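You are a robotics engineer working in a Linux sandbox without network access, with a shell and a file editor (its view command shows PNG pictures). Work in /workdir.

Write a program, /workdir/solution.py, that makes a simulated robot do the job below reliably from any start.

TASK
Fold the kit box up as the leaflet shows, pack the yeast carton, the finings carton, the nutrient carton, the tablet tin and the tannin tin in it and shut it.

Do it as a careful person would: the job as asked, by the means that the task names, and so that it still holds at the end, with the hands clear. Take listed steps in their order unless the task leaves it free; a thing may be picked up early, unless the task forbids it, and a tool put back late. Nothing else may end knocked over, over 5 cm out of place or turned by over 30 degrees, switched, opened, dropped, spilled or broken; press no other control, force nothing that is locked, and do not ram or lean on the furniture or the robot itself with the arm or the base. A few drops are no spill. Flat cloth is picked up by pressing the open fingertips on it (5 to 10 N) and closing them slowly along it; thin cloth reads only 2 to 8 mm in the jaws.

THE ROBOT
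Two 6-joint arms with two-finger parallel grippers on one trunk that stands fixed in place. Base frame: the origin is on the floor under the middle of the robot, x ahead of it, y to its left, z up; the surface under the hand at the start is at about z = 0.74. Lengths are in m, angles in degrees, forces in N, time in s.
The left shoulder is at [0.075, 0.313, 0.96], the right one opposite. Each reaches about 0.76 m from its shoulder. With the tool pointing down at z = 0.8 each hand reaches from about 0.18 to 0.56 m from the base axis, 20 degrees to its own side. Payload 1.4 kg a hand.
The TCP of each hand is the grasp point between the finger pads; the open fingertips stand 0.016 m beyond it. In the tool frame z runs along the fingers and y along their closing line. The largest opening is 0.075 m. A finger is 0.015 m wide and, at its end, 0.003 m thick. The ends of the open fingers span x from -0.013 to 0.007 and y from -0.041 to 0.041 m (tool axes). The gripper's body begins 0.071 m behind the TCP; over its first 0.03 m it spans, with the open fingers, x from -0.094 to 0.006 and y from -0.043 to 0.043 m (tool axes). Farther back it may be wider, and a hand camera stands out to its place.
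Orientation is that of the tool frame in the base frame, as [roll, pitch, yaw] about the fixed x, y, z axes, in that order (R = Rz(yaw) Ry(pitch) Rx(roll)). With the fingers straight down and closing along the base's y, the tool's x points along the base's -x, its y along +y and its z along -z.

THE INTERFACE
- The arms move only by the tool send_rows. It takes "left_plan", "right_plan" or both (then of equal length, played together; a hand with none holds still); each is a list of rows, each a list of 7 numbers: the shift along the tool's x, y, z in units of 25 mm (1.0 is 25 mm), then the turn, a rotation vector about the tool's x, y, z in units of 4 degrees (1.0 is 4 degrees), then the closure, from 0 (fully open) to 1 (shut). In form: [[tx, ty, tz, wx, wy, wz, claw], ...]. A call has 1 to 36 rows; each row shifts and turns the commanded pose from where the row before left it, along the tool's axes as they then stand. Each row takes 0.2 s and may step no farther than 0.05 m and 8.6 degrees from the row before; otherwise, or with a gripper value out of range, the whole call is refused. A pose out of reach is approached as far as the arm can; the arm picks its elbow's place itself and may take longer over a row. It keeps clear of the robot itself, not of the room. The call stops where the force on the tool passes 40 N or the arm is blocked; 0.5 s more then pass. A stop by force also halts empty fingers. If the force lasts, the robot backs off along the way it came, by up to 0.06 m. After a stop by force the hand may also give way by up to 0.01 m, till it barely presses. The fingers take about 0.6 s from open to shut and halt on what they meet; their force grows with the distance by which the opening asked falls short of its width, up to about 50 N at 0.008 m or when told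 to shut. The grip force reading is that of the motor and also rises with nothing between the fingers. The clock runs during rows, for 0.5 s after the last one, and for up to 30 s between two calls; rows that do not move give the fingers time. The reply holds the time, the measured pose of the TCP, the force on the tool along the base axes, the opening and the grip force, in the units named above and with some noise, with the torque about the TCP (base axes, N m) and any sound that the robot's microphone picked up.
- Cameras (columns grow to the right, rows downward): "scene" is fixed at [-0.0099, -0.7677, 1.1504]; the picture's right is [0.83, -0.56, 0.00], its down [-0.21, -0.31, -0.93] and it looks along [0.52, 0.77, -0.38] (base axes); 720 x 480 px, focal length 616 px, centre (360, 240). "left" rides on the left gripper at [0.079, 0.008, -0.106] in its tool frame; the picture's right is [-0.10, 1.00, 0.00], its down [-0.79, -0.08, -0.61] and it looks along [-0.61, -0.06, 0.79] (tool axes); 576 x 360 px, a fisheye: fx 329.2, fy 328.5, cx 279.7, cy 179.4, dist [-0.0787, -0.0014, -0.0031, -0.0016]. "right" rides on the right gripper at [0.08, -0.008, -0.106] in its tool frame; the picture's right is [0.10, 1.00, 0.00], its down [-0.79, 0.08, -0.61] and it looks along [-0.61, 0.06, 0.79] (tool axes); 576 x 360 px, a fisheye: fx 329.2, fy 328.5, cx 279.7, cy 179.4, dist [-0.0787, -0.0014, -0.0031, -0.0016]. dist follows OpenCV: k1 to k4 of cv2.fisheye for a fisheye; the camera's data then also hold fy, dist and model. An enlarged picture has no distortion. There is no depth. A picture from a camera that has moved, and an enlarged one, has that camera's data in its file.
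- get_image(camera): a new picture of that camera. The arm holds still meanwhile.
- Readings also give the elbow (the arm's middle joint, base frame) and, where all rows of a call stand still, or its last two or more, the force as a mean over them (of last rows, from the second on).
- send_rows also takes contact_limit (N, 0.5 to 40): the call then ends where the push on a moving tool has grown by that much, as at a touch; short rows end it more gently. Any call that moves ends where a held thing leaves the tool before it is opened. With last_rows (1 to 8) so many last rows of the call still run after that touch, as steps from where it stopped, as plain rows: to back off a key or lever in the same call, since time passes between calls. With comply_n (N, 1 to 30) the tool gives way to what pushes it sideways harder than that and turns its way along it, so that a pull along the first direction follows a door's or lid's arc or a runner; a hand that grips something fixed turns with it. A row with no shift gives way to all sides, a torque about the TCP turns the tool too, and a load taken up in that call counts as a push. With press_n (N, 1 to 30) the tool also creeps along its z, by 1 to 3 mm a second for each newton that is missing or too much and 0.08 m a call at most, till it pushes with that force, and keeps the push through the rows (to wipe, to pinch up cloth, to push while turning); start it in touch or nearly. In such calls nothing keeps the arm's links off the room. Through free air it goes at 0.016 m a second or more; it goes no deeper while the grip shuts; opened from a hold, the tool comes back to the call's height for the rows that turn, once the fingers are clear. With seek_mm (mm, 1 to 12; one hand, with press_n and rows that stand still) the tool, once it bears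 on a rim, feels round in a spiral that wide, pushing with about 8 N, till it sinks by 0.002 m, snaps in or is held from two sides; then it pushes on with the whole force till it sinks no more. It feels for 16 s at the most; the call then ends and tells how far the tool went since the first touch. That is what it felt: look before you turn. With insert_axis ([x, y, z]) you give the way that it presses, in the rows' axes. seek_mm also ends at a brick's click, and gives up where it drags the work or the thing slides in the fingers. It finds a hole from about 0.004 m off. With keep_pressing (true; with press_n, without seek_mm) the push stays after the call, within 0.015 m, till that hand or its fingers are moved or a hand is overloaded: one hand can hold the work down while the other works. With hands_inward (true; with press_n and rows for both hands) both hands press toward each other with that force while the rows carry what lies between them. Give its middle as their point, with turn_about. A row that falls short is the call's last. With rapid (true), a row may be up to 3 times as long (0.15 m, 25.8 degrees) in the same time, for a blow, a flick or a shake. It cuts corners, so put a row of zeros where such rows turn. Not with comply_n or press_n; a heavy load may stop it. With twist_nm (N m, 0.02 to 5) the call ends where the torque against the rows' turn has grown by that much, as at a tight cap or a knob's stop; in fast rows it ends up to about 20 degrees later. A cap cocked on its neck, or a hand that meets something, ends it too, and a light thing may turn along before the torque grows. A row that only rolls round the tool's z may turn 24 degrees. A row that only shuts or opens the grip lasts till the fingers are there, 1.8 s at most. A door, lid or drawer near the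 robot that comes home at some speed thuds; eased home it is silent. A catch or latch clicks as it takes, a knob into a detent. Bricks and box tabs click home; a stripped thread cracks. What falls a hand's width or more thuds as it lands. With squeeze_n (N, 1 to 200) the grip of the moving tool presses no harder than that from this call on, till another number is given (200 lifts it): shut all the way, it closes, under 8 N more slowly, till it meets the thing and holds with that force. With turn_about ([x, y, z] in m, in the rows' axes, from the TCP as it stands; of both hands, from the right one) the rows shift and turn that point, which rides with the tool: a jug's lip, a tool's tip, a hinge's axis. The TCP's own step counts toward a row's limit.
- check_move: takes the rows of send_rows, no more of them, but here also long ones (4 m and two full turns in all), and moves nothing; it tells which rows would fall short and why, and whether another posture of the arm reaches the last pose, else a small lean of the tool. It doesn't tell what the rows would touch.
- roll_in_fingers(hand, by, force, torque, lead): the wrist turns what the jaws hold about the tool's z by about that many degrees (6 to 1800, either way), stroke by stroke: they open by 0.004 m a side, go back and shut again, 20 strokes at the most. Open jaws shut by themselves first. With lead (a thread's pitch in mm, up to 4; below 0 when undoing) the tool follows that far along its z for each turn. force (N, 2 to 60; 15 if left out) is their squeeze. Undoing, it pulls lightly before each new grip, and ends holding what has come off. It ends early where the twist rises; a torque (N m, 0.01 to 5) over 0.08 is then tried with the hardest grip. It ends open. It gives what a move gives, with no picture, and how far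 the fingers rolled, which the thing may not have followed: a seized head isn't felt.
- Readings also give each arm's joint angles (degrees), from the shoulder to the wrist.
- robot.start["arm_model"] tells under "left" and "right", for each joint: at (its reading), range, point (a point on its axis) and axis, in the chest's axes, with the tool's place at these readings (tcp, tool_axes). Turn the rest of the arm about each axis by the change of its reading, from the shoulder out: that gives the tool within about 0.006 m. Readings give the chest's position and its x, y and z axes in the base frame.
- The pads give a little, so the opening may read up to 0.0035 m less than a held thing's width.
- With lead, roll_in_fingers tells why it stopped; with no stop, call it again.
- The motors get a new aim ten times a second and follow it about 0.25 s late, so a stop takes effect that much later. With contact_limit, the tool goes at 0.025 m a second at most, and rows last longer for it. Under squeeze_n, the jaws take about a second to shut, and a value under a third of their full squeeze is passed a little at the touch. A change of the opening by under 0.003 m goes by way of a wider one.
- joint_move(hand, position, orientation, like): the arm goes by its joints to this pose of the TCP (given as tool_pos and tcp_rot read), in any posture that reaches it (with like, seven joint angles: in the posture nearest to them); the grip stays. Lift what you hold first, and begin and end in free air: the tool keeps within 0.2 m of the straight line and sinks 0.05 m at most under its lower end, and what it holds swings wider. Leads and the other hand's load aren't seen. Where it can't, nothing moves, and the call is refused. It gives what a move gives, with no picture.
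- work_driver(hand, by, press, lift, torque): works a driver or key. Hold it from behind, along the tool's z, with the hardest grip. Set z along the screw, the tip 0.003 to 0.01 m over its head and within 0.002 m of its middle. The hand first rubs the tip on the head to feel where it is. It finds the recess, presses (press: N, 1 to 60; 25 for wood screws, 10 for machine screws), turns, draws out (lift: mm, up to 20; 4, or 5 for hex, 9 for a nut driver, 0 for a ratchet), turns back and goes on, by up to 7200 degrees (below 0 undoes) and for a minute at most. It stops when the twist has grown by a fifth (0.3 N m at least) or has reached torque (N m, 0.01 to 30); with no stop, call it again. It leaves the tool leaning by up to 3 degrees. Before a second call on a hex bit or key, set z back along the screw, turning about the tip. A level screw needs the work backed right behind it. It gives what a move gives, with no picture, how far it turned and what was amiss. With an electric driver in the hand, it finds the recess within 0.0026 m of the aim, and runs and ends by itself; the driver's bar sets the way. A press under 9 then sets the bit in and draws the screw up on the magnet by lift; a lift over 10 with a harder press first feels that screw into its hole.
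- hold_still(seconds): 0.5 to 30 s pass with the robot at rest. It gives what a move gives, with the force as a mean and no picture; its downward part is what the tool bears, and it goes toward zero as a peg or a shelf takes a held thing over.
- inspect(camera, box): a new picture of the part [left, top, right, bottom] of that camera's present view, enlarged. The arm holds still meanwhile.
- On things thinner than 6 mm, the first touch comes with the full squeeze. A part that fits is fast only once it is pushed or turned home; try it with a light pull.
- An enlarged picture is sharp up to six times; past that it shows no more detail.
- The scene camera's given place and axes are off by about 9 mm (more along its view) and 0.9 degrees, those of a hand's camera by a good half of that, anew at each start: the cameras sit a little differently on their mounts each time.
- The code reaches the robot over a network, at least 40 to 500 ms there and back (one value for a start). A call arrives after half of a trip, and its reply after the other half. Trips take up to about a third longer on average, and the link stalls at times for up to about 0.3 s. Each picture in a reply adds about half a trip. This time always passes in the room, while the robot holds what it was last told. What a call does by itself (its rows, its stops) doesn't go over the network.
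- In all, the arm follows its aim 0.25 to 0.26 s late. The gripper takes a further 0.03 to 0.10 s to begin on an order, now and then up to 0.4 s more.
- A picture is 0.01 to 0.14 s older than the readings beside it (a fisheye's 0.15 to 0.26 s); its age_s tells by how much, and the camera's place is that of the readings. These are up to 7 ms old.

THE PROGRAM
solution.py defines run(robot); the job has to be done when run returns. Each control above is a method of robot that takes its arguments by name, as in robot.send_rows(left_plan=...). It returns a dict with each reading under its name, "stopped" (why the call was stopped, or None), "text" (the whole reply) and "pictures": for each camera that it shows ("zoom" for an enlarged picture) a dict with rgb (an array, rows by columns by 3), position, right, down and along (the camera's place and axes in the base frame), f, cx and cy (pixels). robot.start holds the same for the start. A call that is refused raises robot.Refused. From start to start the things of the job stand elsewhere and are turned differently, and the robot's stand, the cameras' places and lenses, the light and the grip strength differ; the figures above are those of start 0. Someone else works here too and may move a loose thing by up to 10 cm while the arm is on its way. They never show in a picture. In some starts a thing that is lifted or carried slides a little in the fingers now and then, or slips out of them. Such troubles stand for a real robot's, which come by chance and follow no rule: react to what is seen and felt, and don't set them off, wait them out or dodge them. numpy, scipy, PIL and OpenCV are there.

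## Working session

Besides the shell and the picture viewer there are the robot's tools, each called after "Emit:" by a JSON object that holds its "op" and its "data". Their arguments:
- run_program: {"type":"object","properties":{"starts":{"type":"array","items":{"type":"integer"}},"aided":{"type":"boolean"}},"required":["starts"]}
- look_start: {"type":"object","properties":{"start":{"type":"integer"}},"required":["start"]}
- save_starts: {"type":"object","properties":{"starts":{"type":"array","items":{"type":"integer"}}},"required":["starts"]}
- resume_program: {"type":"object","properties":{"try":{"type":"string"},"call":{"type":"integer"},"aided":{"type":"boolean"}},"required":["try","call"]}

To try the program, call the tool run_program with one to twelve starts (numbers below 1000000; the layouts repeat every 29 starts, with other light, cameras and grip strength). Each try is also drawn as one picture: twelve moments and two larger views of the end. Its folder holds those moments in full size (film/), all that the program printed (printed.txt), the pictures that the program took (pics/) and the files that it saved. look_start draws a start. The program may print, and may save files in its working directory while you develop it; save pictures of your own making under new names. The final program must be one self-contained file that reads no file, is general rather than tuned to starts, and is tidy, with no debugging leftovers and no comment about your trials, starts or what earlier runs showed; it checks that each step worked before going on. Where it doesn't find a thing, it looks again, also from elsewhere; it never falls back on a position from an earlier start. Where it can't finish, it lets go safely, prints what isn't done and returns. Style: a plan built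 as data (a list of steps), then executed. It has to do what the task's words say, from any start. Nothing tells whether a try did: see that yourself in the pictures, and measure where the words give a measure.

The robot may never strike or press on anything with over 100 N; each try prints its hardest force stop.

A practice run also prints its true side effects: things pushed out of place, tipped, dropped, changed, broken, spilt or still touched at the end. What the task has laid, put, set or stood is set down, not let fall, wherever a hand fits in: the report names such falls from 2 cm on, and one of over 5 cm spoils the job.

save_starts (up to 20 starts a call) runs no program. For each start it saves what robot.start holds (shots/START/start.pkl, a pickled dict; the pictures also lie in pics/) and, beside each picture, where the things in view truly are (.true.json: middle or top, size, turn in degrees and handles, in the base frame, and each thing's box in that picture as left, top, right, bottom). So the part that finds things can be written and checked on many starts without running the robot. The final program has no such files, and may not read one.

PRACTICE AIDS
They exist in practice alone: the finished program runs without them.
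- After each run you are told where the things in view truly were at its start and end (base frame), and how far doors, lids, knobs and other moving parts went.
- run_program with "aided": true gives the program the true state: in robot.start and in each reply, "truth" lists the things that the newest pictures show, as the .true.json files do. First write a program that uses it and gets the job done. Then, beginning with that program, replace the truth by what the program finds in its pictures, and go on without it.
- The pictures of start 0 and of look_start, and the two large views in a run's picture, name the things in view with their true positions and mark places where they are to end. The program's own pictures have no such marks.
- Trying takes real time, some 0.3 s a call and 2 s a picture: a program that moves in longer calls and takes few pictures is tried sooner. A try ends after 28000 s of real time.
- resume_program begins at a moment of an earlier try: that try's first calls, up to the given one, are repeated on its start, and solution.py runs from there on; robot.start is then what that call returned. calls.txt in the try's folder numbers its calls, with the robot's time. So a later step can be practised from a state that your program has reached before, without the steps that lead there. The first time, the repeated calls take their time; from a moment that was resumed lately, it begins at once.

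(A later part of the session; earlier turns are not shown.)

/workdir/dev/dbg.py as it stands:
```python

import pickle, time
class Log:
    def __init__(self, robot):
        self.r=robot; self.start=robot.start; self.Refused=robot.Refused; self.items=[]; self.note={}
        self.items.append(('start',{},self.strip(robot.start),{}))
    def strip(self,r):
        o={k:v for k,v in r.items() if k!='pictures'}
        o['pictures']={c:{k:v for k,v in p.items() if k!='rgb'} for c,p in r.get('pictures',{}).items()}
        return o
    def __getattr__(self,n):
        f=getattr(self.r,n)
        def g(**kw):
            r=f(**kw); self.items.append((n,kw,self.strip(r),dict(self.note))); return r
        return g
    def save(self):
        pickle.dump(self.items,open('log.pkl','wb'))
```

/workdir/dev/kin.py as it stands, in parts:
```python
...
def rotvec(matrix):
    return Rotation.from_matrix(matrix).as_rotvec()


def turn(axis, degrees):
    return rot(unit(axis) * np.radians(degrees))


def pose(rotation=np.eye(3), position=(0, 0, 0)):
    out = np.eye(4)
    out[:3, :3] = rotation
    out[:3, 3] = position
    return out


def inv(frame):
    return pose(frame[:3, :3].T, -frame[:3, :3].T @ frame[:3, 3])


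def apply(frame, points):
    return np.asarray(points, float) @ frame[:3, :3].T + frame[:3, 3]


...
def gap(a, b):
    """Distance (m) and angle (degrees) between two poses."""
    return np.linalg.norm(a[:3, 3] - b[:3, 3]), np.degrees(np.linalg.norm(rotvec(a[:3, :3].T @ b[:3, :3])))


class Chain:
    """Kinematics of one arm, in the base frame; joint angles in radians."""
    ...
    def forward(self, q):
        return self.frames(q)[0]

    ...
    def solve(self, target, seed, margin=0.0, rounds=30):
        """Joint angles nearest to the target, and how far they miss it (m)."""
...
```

Emit:
{"op": "run_program", "data": {"starts": [8,12], "aided": true}}

```text
start 8: the program ran to its end; ended at 188 s after 120 calls; force stops 0; side effects: none; picture: runs/004_start8/film.png
truly, at the start (base frame, m): kit box middle [0.346, -0.168, 0.741], turned 177.0 degrees; yeast carton middle [0.406, 0.272, 0.754], turned 48.0 degrees; kit box inside top [0.346, -0.17, 0.743], turned 177.0 degrees; finings carton middle [0.488, 0.255, 0.755], turned 48.0 degrees; nutrient carton middle [0.513, 0.176, 0.755], turned 48.0 degrees; tablet tin middle [0.469, 0.342, 0.755], turned 48.0 degrees; tannin tin middle [0.576, 0.246, 0.755], turned 48.0 degrees; kit box right front ear middle [0.227, -0.053, 0.741], turned to -0.0 degrees (shut 90.0, open 0.0); kit box wall top middle [0.354, -0.034, 0.741], turned to -0.0 degrees (shut 90.0, open 0.0); kit box inner wall middle [0.356, -0.007, 0.741], turned to -0.0 degrees (shut 90.0, open 0.0); kit box front wall middle [0.353, -0.062, 0.741], turned to -0.0 degrees (shut 90.0, open 0.0); kit box right side middle [0.22, -0.161, 0.741], turned to 0.0 degrees (shut 90.0, open 0.0); kit box left front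 ear middle [0.479, -0.068, 0.741], turned to -0.0 degrees (shut 90.0, open 0.0); kit box right back ear middle [0.214, -0.266, 0.741], turned to 0.0 degrees (shut 90.0, open 0.0); kit box left side middle [0.472, -0.176, 0.741], turned to 0.0 degrees (shut 90.0, open 0.0); kit box back wall middle [0.34, -0.274, 0.741], turned to -0.0 degrees (shut 90.0, open 0.0)
truly, at the end (base frame, m): kit box middle [0.346, -0.168, 0.741], turned 177.0 degrees; kit box inside top [0.346, -0.17, 0.743], turned 177.0 degrees; finings carton middle [0.488, 0.255, 0.755], turned 48.0 degrees; nutrient carton middle [0.513, 0.176, 0.755], turned 48.0 degrees; kit box front wall middle [0.353, -0.062, 0.741], turned to -0.0 degrees (shut 90.0, open 0.0); kit box wall top middle [0.354, -0.034, 0.741], turned to -0.0 degrees (shut 90.0, open 0.0); kit box inner wall middle [0.356, -0.007, 0.741], turned to -0.0 degrees (shut 90.0, open 0.0); kit box right front ear middle [0.227, -0.053, 0.741], turned to -0.0 degrees (shut 90.0, open 0.0); kit box right side middle [0.22, -0.161, 0.741], turned to 0.0 degrees (shut 90.0, open 0.0); kit box left front ear middle [0.479, -0.068, 0.741], turned to -0.0 degrees (shut 90.0, open 0.0); kit box left side middle [0.472, -0.176, 0.741], turned to 0.0 degrees (shut 90.0, open 0.0); kit box lid flap middle [0.328, -0.472, 0.741], turned to 0.0 degrees (shut 90.0, open 0.0); kit box back wall middle [0.34, -0.274, 0.741], turned to -0.0 degrees (shut 90.0, open 0.0); kit box lid middle [0.334, -0.375, 0.741], turned to 0.0 degrees (shut 90.0, open 0.0); kit box right back ear middle [0.214, -0.266, 0.741], turned to 0.0 degrees (shut 90.0, open 0.0); kit box left lid wing middle [0.45, -0.385, 0.741], turned to 0.0 degrees (shut 90.0, open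 0.0)
truly, parts that move: kit box right front ear turns from 90 (shut) to 0 (open) degrees: -0 at the start, -0 to -0 on the way, -0 at the end; kit box wall top turns from 90 (shut) to 0 (open) degrees: -0 at the start, -0 to -0 on the way, -0 at the end; kit box inner wall turns from 90 (shut) to 0 (open) degrees: -0 at the start, -0 to -0 on the way, -0 at the end; kit box front wall turns from 90 (shut) to 0 (open) degrees: -0 at the start, -0 to -0 on the way, -0 at the end; kit box right side turns from 90 (shut) to 0 (open) degrees: 0 at the start, 0 to 0 on the way, 0 at the end; kit box left front ear turns from 90 (shut) to 0 (open) degrees: -0 at the start, -0 to -0 on the way, -0 at the end; kit box right back ear turns from 90 (shut) to 0 (open) degrees: 0 at the start, 0 to 0 on the way, 0 at the end; kit box left side turns from 90 (shut) to 0 (open) degrees: 0 at the start, 0 to 0 on the way, 0 at the end

start 12: the program ran to its end; ended at 207 s after 120 calls; force stops 0; side effects: none; picture: runs/004_start12/film.png
truly, at the start (base frame, m): kit box middle [0.392, -0.08, 0.741], turned 173.0 degrees; yeast carton middle [0.502, 0.306, 0.754], turned -12.0 degrees; kit box inside top [0.392, -0.082, 0.743], turned 173.0 degrees; finings carton middle [0.528, 0.227, 0.755], turned -12.0 degrees; nutrient carton middle [0.472, 0.165, 0.755], turned -12.0 degrees; tablet tin middle [0.594, 0.287, 0.755], turned -12.0 degrees; tannin tin middle [0.564, 0.146, 0.755], turned -12.0 degrees; kit box right side middle [0.267, -0.064, 0.741], turned to 0.0 degrees (shut 90.0, open 0.0); kit box right front ear middle [0.281, 0.042, 0.741], turned to -0.0 degrees (shut 90.0, open 0.0); kit box right back ear middle [0.254,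 -0.169, 0.741], turned to 0.0 degrees (shut 90.0, open 0.0); kit box front wall middle [0.406, 0.025, 0.741], turned to -0.0 degrees (shut 90.0, open 0.0); kit box wall top middle [0.409, 0.053, 0.741], turned to -0.0 degrees (shut 90.0, open 0.0); kit box inner wall middle [0.413, 0.08, 0.741], turned to -0.0 degrees (shut 90.0, open 0.0); kit box back wall middle [0.379, -0.186, 0.741], turned to -0.0 degrees (shut 90.0, open 0.0); kit box right lid wing middle [0.251, -0.274, 0.741], turned to 0.0 degrees (shut 90.0, open 0.0); kit box left side middle [0.518, -0.096, 0.741], turned to 0.0 degrees (shut 90.0, open 0.0)
truly, at the end (base frame, m): kit box middle [0.392, -0.08, 0.741], turned 173.0 degrees; yeast carton middle [0.502, 0.306, 0.754], turned -12.0 degrees; kit box inside top [0.392, -0.082, 0.743], turned 173.0 degrees; finings carton middle [0.528, 0.227, 0.755], turned -12.0 degrees; nutrient carton middle [0.472, 0.165, 0.755], turned -12.0 degrees; tablet tin middle [0.594, 0.287, 0.755], turned -12.0 degrees; tannin tin middle [0.564, 0.146, 0.755], turned -12.0 degrees; kit box right side middle [0.267, -0.064, 0.741], turned to 0.0 degrees (shut 90.0, open 0.0); kit box right back ear middle [0.254, -0.169, 0.741], turned to 0.0 degrees (shut 90.0, open 0.0); kit box back wall middle [0.379, -0.186, 0.741], turned to -0.0 degrees (shut 90.0, open 0.0); kit box right front ear middle [0.281, 0.042, 0.741], turned to -0.0 degrees (shut 90.0, open 0.0); kit box front wall middle [0.406, 0.025, 0.741], turned to -0.0 degrees (shut 90.0, open 0.0); kit box right lid wing middle [0.251, -0.274, 0.741], turned to 0.0 degrees (shut 90.0, open 0.0); kit box wall top middle [0.409, 0.053, 0.741], turned to -0.0 degrees (shut 90.0, open 0.0); kit box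 lid middle [0.366, -0.286, 0.741], turned to 0.0 degrees (shut 90.0, open 0.0); kit box lid flap middle [0.354, -0.382, 0.741], turned to 0.0 degrees (shut 90.0, open 0.0)
truly, parts that move: kit box right side turns from 90 (shut) to 0 (open) degrees: 0 at the start, 0 to 0 on the way, 0 at the end; kit box right front ear turns from 90 (shut) to 0 (open) degrees: -0 at the start, -0 to -0 on the way, -0 at the end; kit box right back ear turns from 90 (shut) to 0 (open) degrees: 0 at the start, 0 to 0 on the way, 0 at the end; kit box front wall turns from 90 (shut) to 0 (open) degrees: -0 at the start, -0 to -0 on the way, -0 at the end; kit box wall top turns from 90 (shut) to 0 (open) degrees: -0 at the start, -0 to -0 on the way, -0 at the end; kit box inner wall turns from 90 (shut) to 0 (open) degrees: -0 at the start, -0 to -0 on the way, -0 at the end; kit box back wall turns from 90 (shut) to 0 (open) degrees: -0 at the start, -0 to -0 on the way, -0 at the end; kit box right lid wing turns from 90 (shut) to 0 (open) degrees: 0 at the start, 0 to 0 on the way, 0 at the end
```

```bash
cd /workdir/dev; ls ../runs/004_start8; cat > an1.py <<'EOF'
import pickle,sys
from kin import *
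np.set_printoptions(precision=2,suppress=True,linewidth=200)
def read(r,h): return pose(Rotation.from_euler('xyz',r[h+'_tcp_rot'],degrees=True).as_matrix(),r[h+'_tool_pos'])
L=pickle.load(open(sys.argv[1]+'/log.pkl','rb'))
s=L[0][2]; chest=pose(np.array(s['chest axes']).T,s['chest position'])
ch={h:Chain(s['arm_model'][h],chest) for h in ('left','right')}
prev={h:ch[h].zero for h in ch}; last=None
for n,kw,r,note in L[1:]:
    if n!='send_rows': continue
    h=note['hand']; q=np.radians(r[h+'_joint angles'])[ch[h].used]
    rows=kw[h+'_plan']
    if len(rows)==2 and not np.any(np.array(rows)[:,:6]):
        print(h[0],'dq',np.degrees(note['q']-prev[h]).round(0),'err',np.degrees(q-note['q']),'creep',np.degrees(q-last),'fk',np.round(np.array(gap(ch[h].forward(q),read(r,h)))*[1000,1],1))
        prev[h]=note['q']
    last=q
EOF
python3 an1.py ../runs/004_start8
```

```text
calls.txt
film
film.png
log.pkl
pics
printed.txt
solution.py
r dq [-14.  -1.  35. -55. -14. -36.] err [ 0.67  0.92 -0.85  1.29  1.04  0.95] creep [ 0.   0.   0.  -0.9 -0.3 -0.6] fk [0.3 0. ]
r dq [11. -7.  1. 15. 28. 12.] err [-0.35  1.71 -0.54 -0.9  -0.94 -0.6 ] creep [0.  0.  0.  0.4 1.  0.4] fk [0.2 0.1]
r dq [  -8.  -15.    5.   28.   -5. -101.] err [ 0.43  0.94 -0.55 -1.09  0.8   0.75] creep [ 0.   0.   0.2  0.2 -0.1 -1. ] fk [0.4 0.1]
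r dq [  5.  28. -25. -15.  11.  -3.] err [-0.4  -1.44  1.75  0.75 -1.08  0.66] creep [ 0.   0.  -0.1 -0.1  0.3 -0.1] fk [0.2 0. ]
r dq [-33. -19.  15.  13. -35.  -3.] err [ 0.22  1.19 -1.02 -0.74  0.82  0.48] creep [ 0.   0.   0.2  0.2 -1.  -0.2] fk [0.5 0. ]
r dq [42. 14. -3.  7. 24. 30.] err [-0.33 -1.27  1.11 -1.13 -1.18 -0.88] creep [ 0.   0.1 -0.2  0.2  0.6  0.6] fk [0.5 0.1]
r dq [-31.  -9.  -9.  -4.  -9.   9.] err [ 0.11  1.34  1.12  1.07  0.64 -0.94] creep [ 0.   0.   0.   0.  -0.4  0.1] fk [0.4 0.1]
r dq [ 34. -19.  29. -31.   4.  -7.] err [-0.6   1.03 -0.62  0.89 -1.13  0.55] creep [ 0.   0.   0.1 -0.9  0.2 -0.3] fk [0.4 0.1]
r dq [-56.  23. -26.  45. -21.  44.] err [ 0.49 -1.25  1.73 -1.28  0.91 -0.59] creep [ 0.   0.2  0.   0.5 -0.3  0.5] fk [0.5 0.1]
r dq [-5.  2.  3. -7.  9. 39.] err [ 0.52 -0.94 -0.59  0.84 -1.   -0.87] creep [ 0.   0.   0.  -0.1  0.1  0.9] fk [0.4 0.1]
r dq [ 38. -33.  25. -39.  -3. -31.] err [-0.31  0.94 -0.79  1.02  0.41  1.03] creep [ 0.   0.   0.  -0.4  0.  -0.4] fk [0.4 0.1]
r dq [-21.  31. -37.  30.  29.  41.] err [ 0.33 -1.38  1.7  -1.37 -1.17 -1.03] creep [0.  0.1 0.  0.3 0.4 0.6] fk [0.7 0.1]
r dq [ 12.   2.  14. -15.  10. -14.] err [-0.11 -1.03 -0.75  0.96 -1.08  1.22] creep [ 0.   0.   0.2 -0.9  0.6 -0.4] fk [0.1 0.1]
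r dq [  8.  -6.   8.   1. -42. -22.] err [-0.53  1.54 -0.87  0.03  0.81  0.91] creep [ 0.   0.   0.   0.  -0.8 -0.4] fk [0.3 0.1]
r dq [-21.  17. -25.  15.  17.   5.] err [ 0.28 -1.25  1.36 -1.12 -1.04 -0.75] creep [0.  0.  0.  0.6 0.3 0.2] fk [0.3 0.1]
r dq [ 28.  -1. -13.   6.   4.  18.] err [-0.28 -1.14  1.02 -1.18 -1.08 -0.66] creep [0.  0.  0.  0.2 0.3 0.5] fk [0.2 0.1]
r dq [ -9. -30.  56. -32.   6. -32.] err [ 0.69  1.29 -0.59  0.9  -1.04  0.95] creep [ 0.   0.   0.  -0.8  0.1 -0.6] fk [0.3 0.1]
r dq [  2.  29. -58.  31. -27. -78.] err [ 0.03 -1.56  1.45 -1.24  0.81  0.82] creep [ 0.   0.  -0.1  0.5 -0.4 -1.1] fk [0.4 0.1]
r dq [-10. -14.  47. -45.  19. 152.] err [ 0.58  1.63 -0.79  0.94 -0.87 -0.69] creep [-0.2  0.   0.   0.   0.   0.5] fk [0.4 0.1]
r dq [  5.   6. -14.  17. -19. -10.] err [-0.29 -1.2   1.27 -1.22  0.94  1.18] creep [ 0.1  0.   0.   0.8 -0.6 -0.3] fk [0.4 0.1]
r dq [  -7.   -7.    8.  -21.    2. -103.] err [ 0.53  1.59 -0.67  0.93 -0.94  0.78] creep [ 0.   0.   0.   0.   0.  -1.1] fk [0.7 0.1]
r dq [ 11. -24.  28.   7.  -2. -47.] err [-0.46  1.33 -0.94 -0.9   0.26  0.93] creep [ 0.1  0.   0.1  0.1  0.  -0.9] fk [0.9 0.1]
r dq [ 16.  33. -46.  29.  24.  16.] err [-0.41 -1.11  1.47 -1.28 -1.08 -0.74] creep [0.1 0.1 0.  0.9 0.7 0.4] fk [0.5 0.1]
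r dq [  2.  10. -23.  21. -11.  97.] err [-0.58 -1.39  1.66 -1.55  0.63 -0.81] creep [ 0.   0.   0.   0.1 -0.2  1. ] fk [0.2 0.1]
r dq [-27.  10.  15. -12.  -7.  11.] err [ 0.27 -1.04 -0.63  0.89  0.86 -0.6 ] creep [ 0.   0.1  0.1 -0.1  0.   0.5] fk [0.4 0.1]
r dq [-10. -32.  40. -60.  -9.  -1.] err [ 0.69  1.56 -1.05  1.36  0.93  0.25] creep [-0.1  0.   0.1 -0.9 -0.3  0. ] fk [0.3 0.1]
r dq [ 39.  11. -51.  68.  17.  14.] err [-0.32 -1.47  1.43 -1.03 -0.99 -0.49] creep [0.  0.1 0.  1.1 0.4 0.3] fk [0.4 0.1]
r dq [-81.   0.   0.   0.   0.   0.] err [-0.42 -0.57  0.63 -0.73 -0.29  0.31] creep [ 0.   0.1  0.   0.   0.  -0.1] fk [0.3 0. ]
l dq [ 89.  -1.  25. -36.  -9.  83.] err [-0.04  1.48 -0.43  0.97  1.07 -0.75] creep [ 0.  -0.1  0.1 -0.5  0.   0.7] fk [0.5 0. ]
l dq [  0.  13. -38.  19.  -8. -79.] err [-0.42 -1.43  1.15 -1.33  1.05  1.13] creep [ 0.   0.  -0.1  0.3 -0.1 -0.9] fk [0.3 0. ]
l dq [  1. -11.  38. -35.  10.   3.] err [-0.54  1.98 -0.92  1.26 -1.22 -0.77] creep [ 0.  -0.2  0.  -1.2  0.2  0. ] fk [0.6 0.1]
l dq [ 24.  40. -64.  36.   8. -31.] err [-0.04 -1.85  1.35 -1.34 -0.82  0.86] creep [ 0.   0.1 -0.6  0.7  0.2 -0.7] fk [0.5 0.1]
l dq [-18. -36.  63. -15. -11. 160.] err [ 0.64  1.69 -1.02  1.45  1.28 -0.73] creep [ 0.  -0.1  0.   0.   0.   1. ] fk [0.6 0.1]
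l dq [-12.  36. -51.  28. -21. -42.] err [ 0.44 -1.97  1.95 -1.79  0.98  0.75] creep [-0.1  0.2 -0.3  0.6 -0.7 -1. ] fk [0.5 0.1]
l dq [ 16. -25.  28. -14.  30. -79.] err [-0.48  1.79 -0.78  1.21 -1.13  0.91] creep [ 0.   0.   0.  -0.2  0.3 -0.9] fk [0.6 0.1]
l dq [ -5.  13. -34.   8. -11.  94.] err [ 0.46 -1.24  0.61 -0.97  1.   -0.76] creep [-0.1  0.1  0.   0.2 -0.3  1.1] fk [0.6 0.1]
l dq [ 19.  -8.  22.  -2.  26. -90.] err [-0.49  2.06 -0.83  1.36 -1.08  0.76] creep [ 0.   0.   0.   0.   0.2 -0.5] fk [0.7 0.2]
l dq [-35.   8.   3.   7. -39.  90.] err [ 0.35 -1.21 -0.83 -1.27  1.2  -0.88] creep [-0.1  0.   0.   0.  -0.4  0.7] fk [0.6 0.1]
l dq [ 26.   7. -34.  -8.  30.  21.] err [ 0.02 -2.07  2.31  0.36 -1.15 -0.73] creep [ 0.1  0.1 -0.4  0.   0.8  0.5] fk [0.6 0.1]
l dq [ -2. -24.  48. -29.   3. -70.] err [ 0.67  1.86 -0.5   1.33 -0.76  1.18] creep [-0.1  0.   0.  -0.3  0.1 -0.9] fk [0.5 0.1]
```

```bash
cd /workdir; cat > dev/mont.py <<'EOF'
import sys,cv2,numpy as np
def mont(files,cols,out,w=None,gamma=1.0,label=True):
    ims=[]
    for f in files:
        im=cv2.imread(f) if isinstance(f,str) else f
        if w: im=cv2.resize(im,(w,int(im.shape[0]*w/im.shape[1])),interpolation=cv2.INTER_AREA if w<im.shape[1] else cv2.INTER_CUBIC)
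        if gamma!=1: im=(255*(im/255.)**gamma).astype(np.uint8)
        if label and isinstance(f,str): cv2.putText(im,f.split('/')[-1][:-4],(4,14),0,0.45,(0,255,255),1)
        ims.append(im)
    H=max(i.shape[0] for i in ims); W=max(i.shape[1] for i in ims); rows=(len(ims)+cols-1)//cols
    o=np.zeros((H*rows,W*cols,3),np.uint8)
    for k,im in enumerate(ims): o[(k//cols)*H:(k//cols)*H+im.shape[0],(k%cols)*W:(k%cols)*W+im.shape[1]]=im
    cv2.imwrite(out,o)
if __name__=='__main__':
    mont(sys.argv[3:],int(sys.argv[1]),'/workdir/pics/m.png',int(sys.argv[2]) or None,0.8)
EOF
python3 dev/mont.py 3 0 $(ls runs/004_start8/pics/*right.png | sed -n '2,10p')
```

```text
(no output)
```

View /workdir/pics/m.png

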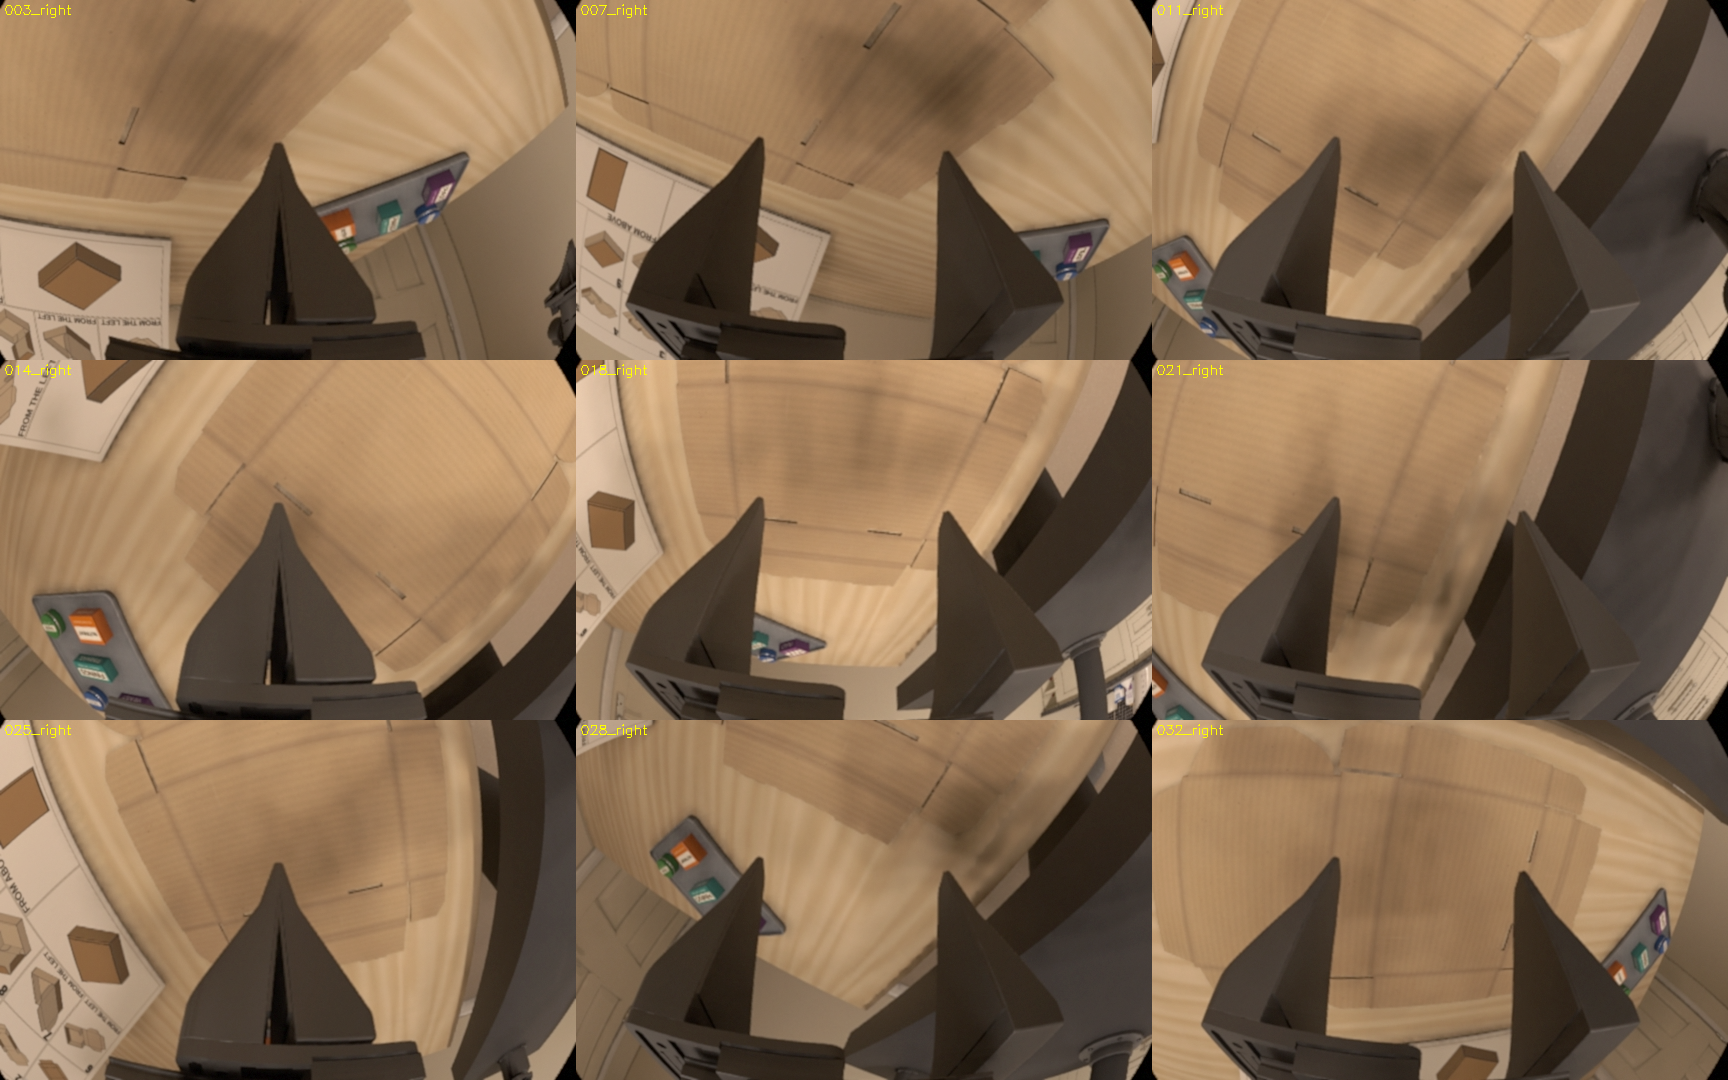

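```bash
cd /workdir/dev; cat > cam0.py <<'EOF'
import json,cv2,glob
from kin import *
def load(f):
    p=json.load(open(f[:-4]+'.json')); p['rgb']=cv2.imread(f)[...,::-1].copy(); return p
def campose(p):
    R=Rotation.from_matrix(np.array([p['right'],p['down'],p['along']]).T).as_matrix(); return pose(R,p['position'])
def proj(p,P,T=None):
    if T is None: T=campose(p)
    c=apply(inv(T),P); x,y,z=c[...,0],c[...,1],c[...,2]
    if 'dist' in p:
        r=np.hypot(x,y)+1e-12; t=np.arctan2(r,z); k=p['dist']; t2=t*t
        s=t*(1+t2*(k[0]+t2*(k[1]+t2*(k[2]+t2*k[3]))))/r; s=np.where(t>1.25,1e4,s)
        return np.stack([p['cx']+p['f']*x*s,p['cy']+p['fy']*y*s],-1)
    z=np.maximum(z,1e-6)
    return np.stack([p['cx']+p['f']*x/z,p['cy']+p['f']*y/z],-1)
def rect(p,B,res=0.001,ext=(-.2,.2,-.23,.37),T=None,z=0.003):
    u,v=np.meshgrid(np.arange(ext[0],ext[1],res),np.arange(ext[3],ext[2],-res))
    m=proj(p,apply(B,np.stack([u,v,u*0+z],-1)),T).astype(np.float32)
    return cv2.remap(p['rgb'],m[...,0]-0.5,m[...,1]-0.5,cv2.INTER_CUBIC)
EOF
cat > an2.py <<'EOF'
from cam0 import *; from mont import mont
B=pose(turn([0,0,1],177),[.346,-.168,.74]); ims=[]
for f in sorted(glob.glob('../runs/004_start8/pics/*right.png'))[1:11]:
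    im=rect(load(f),B)[...,::-1].copy()
    for u in (-.1015,.1015): cv2.line(im,(int((u+.2)*1000),0),(int((u+.2)*1000),600),(255,0,0),1)
    for v in (-.0817,.0816): cv2.line(im,(0,int((.37-v)*1000)),(400,int((.37-v)*1000)),(255,0,0),1)
    ims.append(im)
mont(ims,5,'../pics/m.png')
EOF
python3 an2.py
```

```text
(no output)
```

View /workdir/pics/m.png

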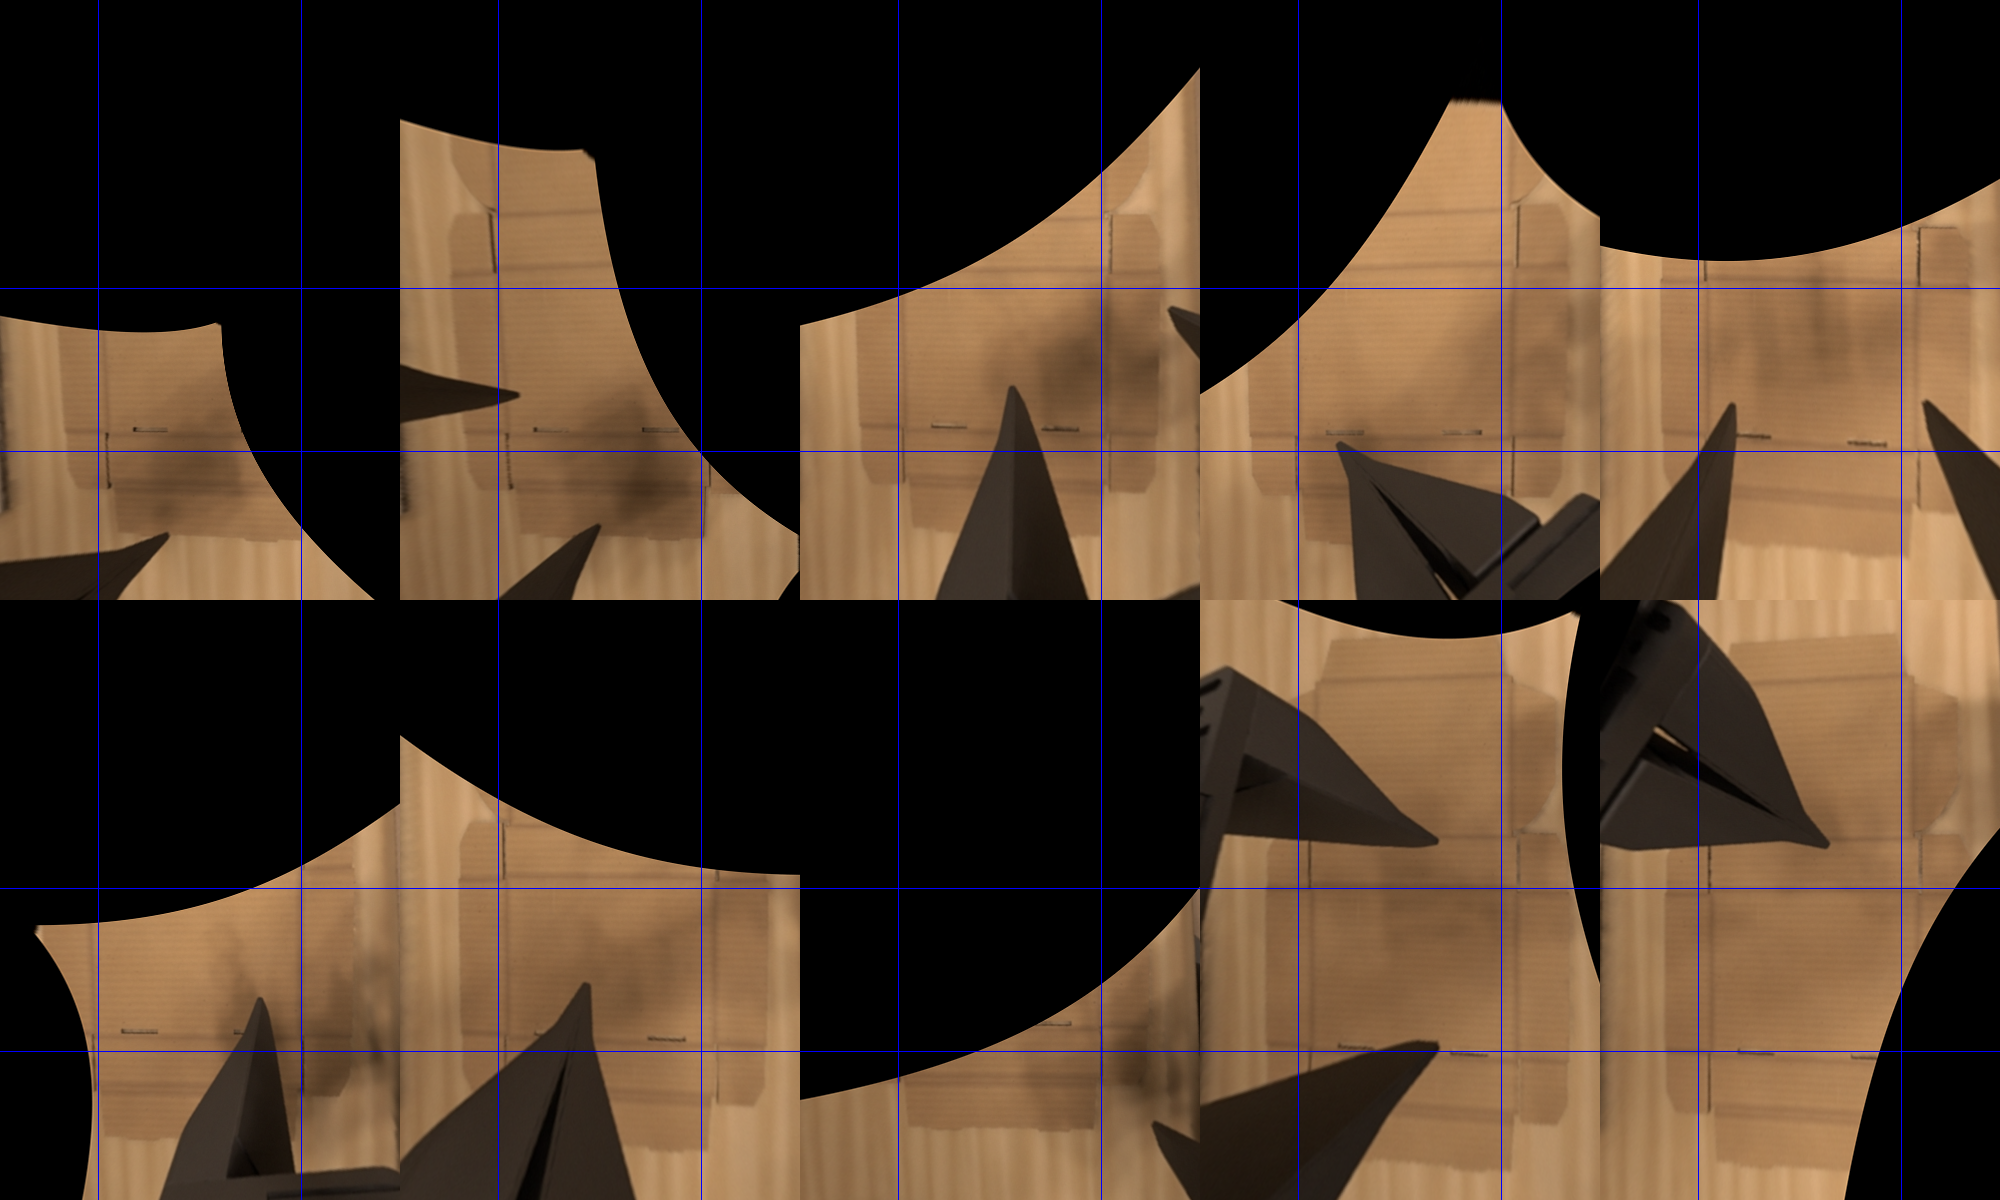

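```bash
cd /workdir/dev; cat > exp2.py <<'EOF'
DOWN=np.diag([-1.,1,-1])
def read(r,h): return pose(Rotation.from_euler('xyz',r[h+'_tcp_rot'],degrees=True).as_matrix(),r[h+'_tool_pos'])
def run(robot):
    robot=Log(robot); s=robot.start
    chest=pose(np.array(s['chest axes']).T,s['chest position'])
    box=[t for t in s['truth'] if t['name']=='kit box'][0]
    B=pose(turn([0,0,1],box['yaw']),box['centre'])
    h='right'
    ch=Chain(s['arm_model'][h],chest); cmd=read(s,h); q=ch.zero.copy()
    p=s['pictures'][h]; TC=inv(cmd)@pose(np.array([p['right'],p['down'],p['along']]).T,p['position'])
    def go(qt,grip):
        nonlocal cmd,q
        n=int(max(np.abs(qt-q).max()/np.radians(5),gap(ch.forward(qt),cmd)[0]/0.025,gap(ch.forward(qt),cmd)[1]/6))+1
        rows=[]
        for k in range(1,n+1):
            T=ch.forward(q+(qt-q)*k/n); d=inv(cmd)@T; cmd=T
            rows.append([*(d[:3,3]/0.025),*(np.degrees(rotvec(d[:3,:3]))/4),grip])
        q=qt
        robot.note=dict(hand=h,cmd=cmd.copy(),q=q.copy())
        for i in range(0,n,36): r=robot.send_rows(**{h+'_plan':rows[i:i+36]})
        r=robot.send_rows(**{h+'_plan':[[0,0,0,0,0,0,grip]]*2})
    for v in (-0.08,0.07,0.22):
        R=turn([0,1,0],10)@DOWN
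        T=pose(R,apply(B,[0,v,0.2])+[0.03,0,0])
        qt,e=ch.solve(T,q,0.05); print(e)
        go(qt,0)
        robot.get_image(camera=h)
        robot.inspect(camera=h,box=[100,0,460,240])
        robot.inspect(camera=h,box=[190,0,370,120])
    robot.inspect(camera=h,box=[0,0,576,360])
    for b in ([190,330,340,430],[310,330,460,430],[190,280,340,380],[310,280,460,380],[180,220,330,320],[310,220,460,320]):
        robot.inspect(camera='scene',box=b)
    robot.save()
EOF
cat kin.py dbg.py exp2.py > ../solution.py
```

```text
(no output)
```

Emit:
{"op": "run_program", "data": {"starts": [4], "aided": true}}

```text
start 4: the program ran to its end; ended at 21 s after 22 calls; force stops 0; side effects: none; picture: runs/005_start4/film.png
truly, at the start (base frame, m): kit box middle [0.454, -0.101, 0.741], turned -179.0 degrees; yeast carton middle [0.423, 0.4, 0.754], turned -19.0 degrees; kit box inside top [0.454, -0.103, 0.743], turned -179.0 degrees; finings carton middle [0.44, 0.318, 0.755], turned -19.0 degrees; nutrient carton middle [0.377, 0.263, 0.755], turned -19.0 degrees; tablet tin middle [0.512, 0.37, 0.755], turned -19.0 degrees; tannin tin middle [0.466, 0.233, 0.755], turned -19.0 degrees; kit box right front ear middle [0.326, 0.004, 0.741], turned to -0.0 degrees (shut 90.0, open 0.0); kit box right side middle [0.328, -0.103, 0.741], turned to 0.0 degrees (shut 90.0, open 0.0); kit box front wall middle [0.452, 0.005, 0.741], turned to -0.0 degrees (shut 90.0, open 0.0); kit box wall top middle [0.452, 0.033, 0.741], turned to -0.0 degrees (shut 90.0, open 0.0); kit box right back ear middle [0.33, -0.209, 0.741], turned to 0.0 degrees (shut 90.0, open 0.0); kit box inner wall middle [0.451, 0.061, 0.741], turned to -0.0 degrees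 (shut 90.0, open 0.0); kit box back wall middle [0.456, -0.207, 0.741], turned to -0.0 degrees (shut 90.0, open 0.0); kit box right lid wing middle [0.342, -0.313, 0.741], turned to 0.0 degrees (shut 90.0, open 0.0); kit box left front ear middle [0.578, 0.009, 0.741], turned to -0.0 degrees (shut 90.0, open 0.0)
truly, at the end (base frame, m): kit box middle [0.454, -0.101, 0.741], turned -179.0 degrees; yeast carton middle [0.423, 0.4, 0.754], turned -19.0 degrees; kit box inside top [0.454, -0.103, 0.743], turned -179.0 degrees; finings carton middle [0.44, 0.318, 0.755], turned -19.0 degrees; nutrient carton middle [0.377, 0.263, 0.755], turned -19.0 degrees; tablet tin middle [0.512, 0.37, 0.755], turned -19.0 degrees; tannin tin middle [0.466, 0.233, 0.755], turned -19.0 degrees; kit box left lid wing middle [0.573, -0.309, 0.741], turned to 0.0 degrees (shut 90.0, open 0.0); kit box left back ear middle [0.582, -0.205, 0.741], turned to 0.0 degrees (shut 90.0, open 0.0); kit box lid middle [0.457, -0.308, 0.741], turned to 0.0 degrees (shut 90.0, open 0.0); kit box lid flap middle [0.459, -0.405, 0.741], turned to 0.0 degrees (shut 90.0, open 0.0); kit box back wall middle [0.456, -0.207, 0.741], turned to -0.0 degrees (shut 90.0, open 0.0); kit box leaflet middle [0.769, -0.177, 0.873], turned -77.0 degrees; kit box left side middle [0.58, -0.099, 0.741], turned to 0.0 degrees (shut 90.0, open 0.0); kit box right lid wing middle [0.342, -0.313, 0.741], turned to 0.0 degrees (shut 90.0, open 0.0); kit box right back ear middle [0.33, -0.209, 0.741], turned to 0.0 degrees (shut 90.0, open 0.0)
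truly, parts that move: kit box right front ear turns from 90 (shut) to 0 (open) degrees: -0 at the start, -0 to -0 on the way, -0 at the end; kit box right side turns from 90 (shut) to 0 (open) degrees: 0 at the start, 0 to 0 on the way, 0 at the end; kit box front wall turns from 90 (shut) to 0 (open) degrees: -0 at the start, -0 to -0 on the way, -0 at the end; kit box wall top turns from 90 (shut) to 0 (open) degrees: -0 at the start, -0 to -0 on the way, -0 at the end; kit box right back ear turns from 90 (shut) to 0 (open) degrees: 0 at the start, 0 to 0 on the way, 0 at the end; kit box inner wall turns from 90 (shut) to 0 (open) degrees: -0 at the start, -0 to -0 on the way, -0 at the end; kit box back wall turns from 90 (shut) to 0 (open) degrees: -0 at the start, -0 to -0 on the way, -0 at the end; kit box right lid wing turns from 90 (shut) to 0 (open) degrees: 0 at the start, 0 to 0 on the way, 0 at the end
0.06542146249875928
0.08904307357166971
0.09094401645786934
```

```bash
cd /workdir; ls runs/005_start4/pics/*png; python3 dev/mont.py 3 660 $(ls runs/005_start4/pics/*.png | sed -n '7,9p;13,15p')
```

```text
runs/005_start4/pics/000_left.png
runs/005_start4/pics/000_right.png
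runs/005_start4/pics/000_scene.png
runs/005_start4/pics/003_right.png
runs/005_start4/pics/004_zoom.png
runs/005_start4/pics/005_zoom.png
runs/005_start4/pics/009_right.png
runs/005_start4/pics/010_zoom.png
runs/005_start4/pics/011_zoom.png
runs/005_start4/pics/015_right.png
runs/005_start4/pics/016_zoom.png
runs/005_start4/pics/017_zoom.png
runs/005_start4/pics/019_zoom.png
runs/005_start4/pics/020_zoom.png
runs/005_start4/pics/021_zoom.png
runs/005_start4/pics/022_zoom.png
runs/005_start4/pics/023_zoom.png
runs/005_start4/pics/024_zoom.png
runs/005_start4/pics/025_zoom.png
```

View /workdir/pics/m.png

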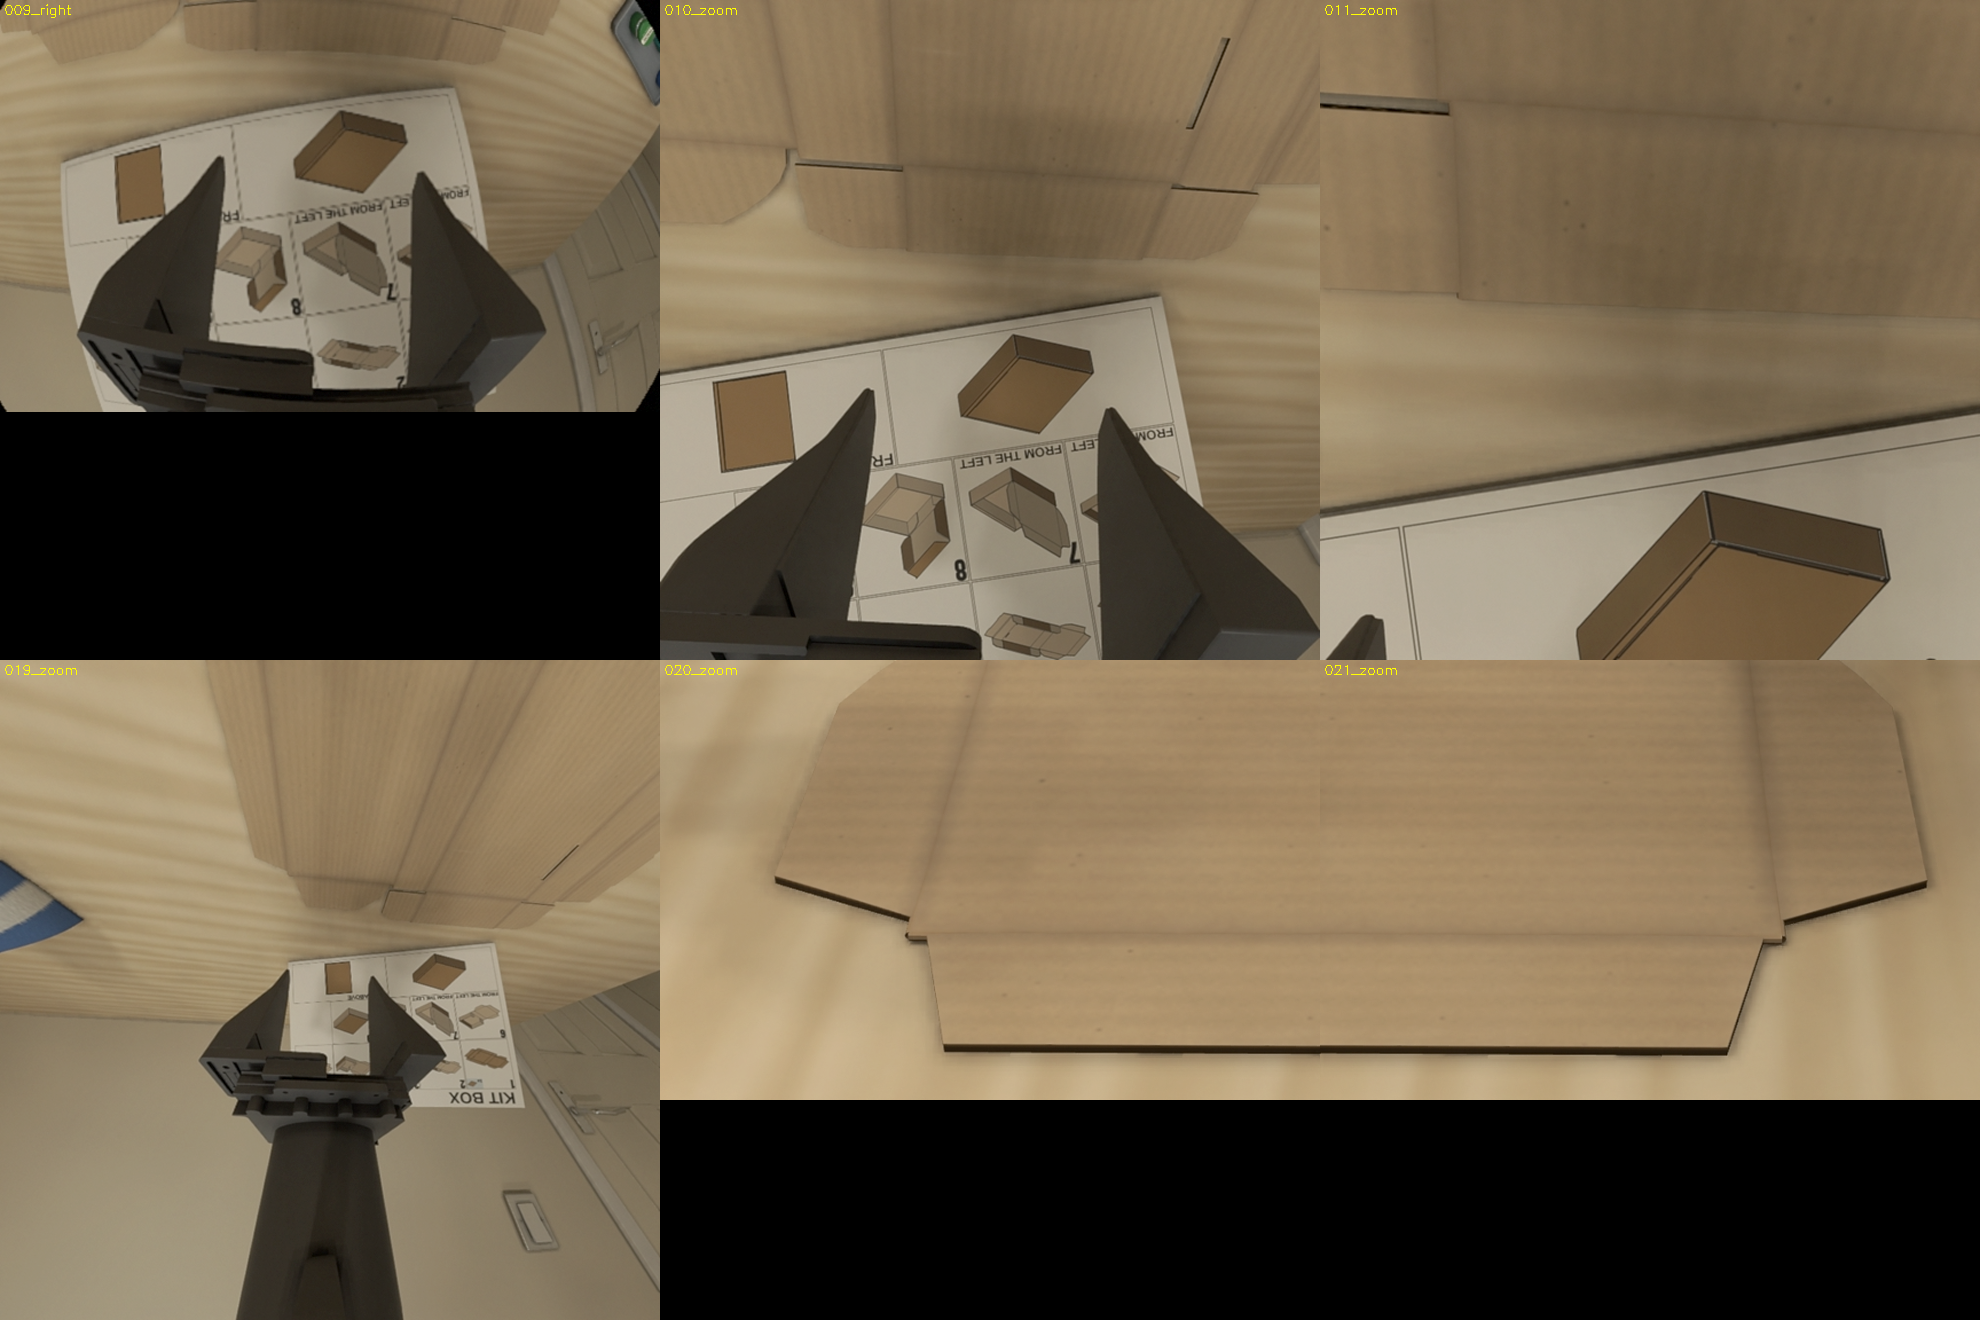

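```bash
cd /workdir/dev; cat > an3.py <<'EOF'
from cam0 import *; from mont import mont
B=pose(turn([0,0,1],-179),[.454,-.101,.74])
ext=(-.2,.2,-.23,.37); acc=0; n=0
out=None
for k in (25,24,23,22,21,20):
    p=load(f'../runs/005_start4/pics/0{k}_zoom.png'); im=rect(p,B,0.0004,ext)
    q=dict(p); q['rgb']=np.full_like(p['rgb'],255); m=rect(q,B,0.0004,ext).min(2)==255
    if out is None: out=im
    out[m]=im[m]
cv2.imwrite('../pics/blank0.png',out[...,::-1])
print(json.load(open('../runs/005_start4/pics/010_zoom.json')),cv2.imread('../runs/005_start4/pics/010_zoom.png').shape)
print(json.load(open('../runs/005_start4/pics/009_right.json')))
print(json.load(open('../runs/005_start4/pics/019_zoom.json')))
EOF
python3 an3.py
```

```text
{'position': [0.4595, -0.1678, 1.0099], 'right': [-0.1168, 0.9867, 0.113], 'down': [0.5493, -0.0306, 0.835], 'along': [0.8274, 0.1597, -0.5384], 'f': 381.9, 'cx': 287.1, 'cy': 390.5, 'age_s': 0.239} (576, 576, 3)
{'position': [0.4595, -0.1678, 1.01], 'right': [-0.1168, 0.9867, 0.1131], 'down': [0.5492, -0.0307, 0.8351], 'along': [0.8274, 0.1597, -0.5384], 'f': 329.2, 'cx': 279.7, 'cy': 179.4, 'fy': 328.5, 'dist': [-0.0787, -0.0014, -0.0031, -0.0016], 'model': 'fisheye', 'age_s': 0.228}
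{'position': [0.4765, -0.3286, 1.0025], 'right': [-0.0807, 0.9962, -0.0314], 'down': [0.5448, 0.0705, 0.8356], 'along': [0.8347, 0.0503, -0.5485], 'f': 134.3, 'cx': 287.8, 'cy': 287.8, 'age_s': 0.247}
```

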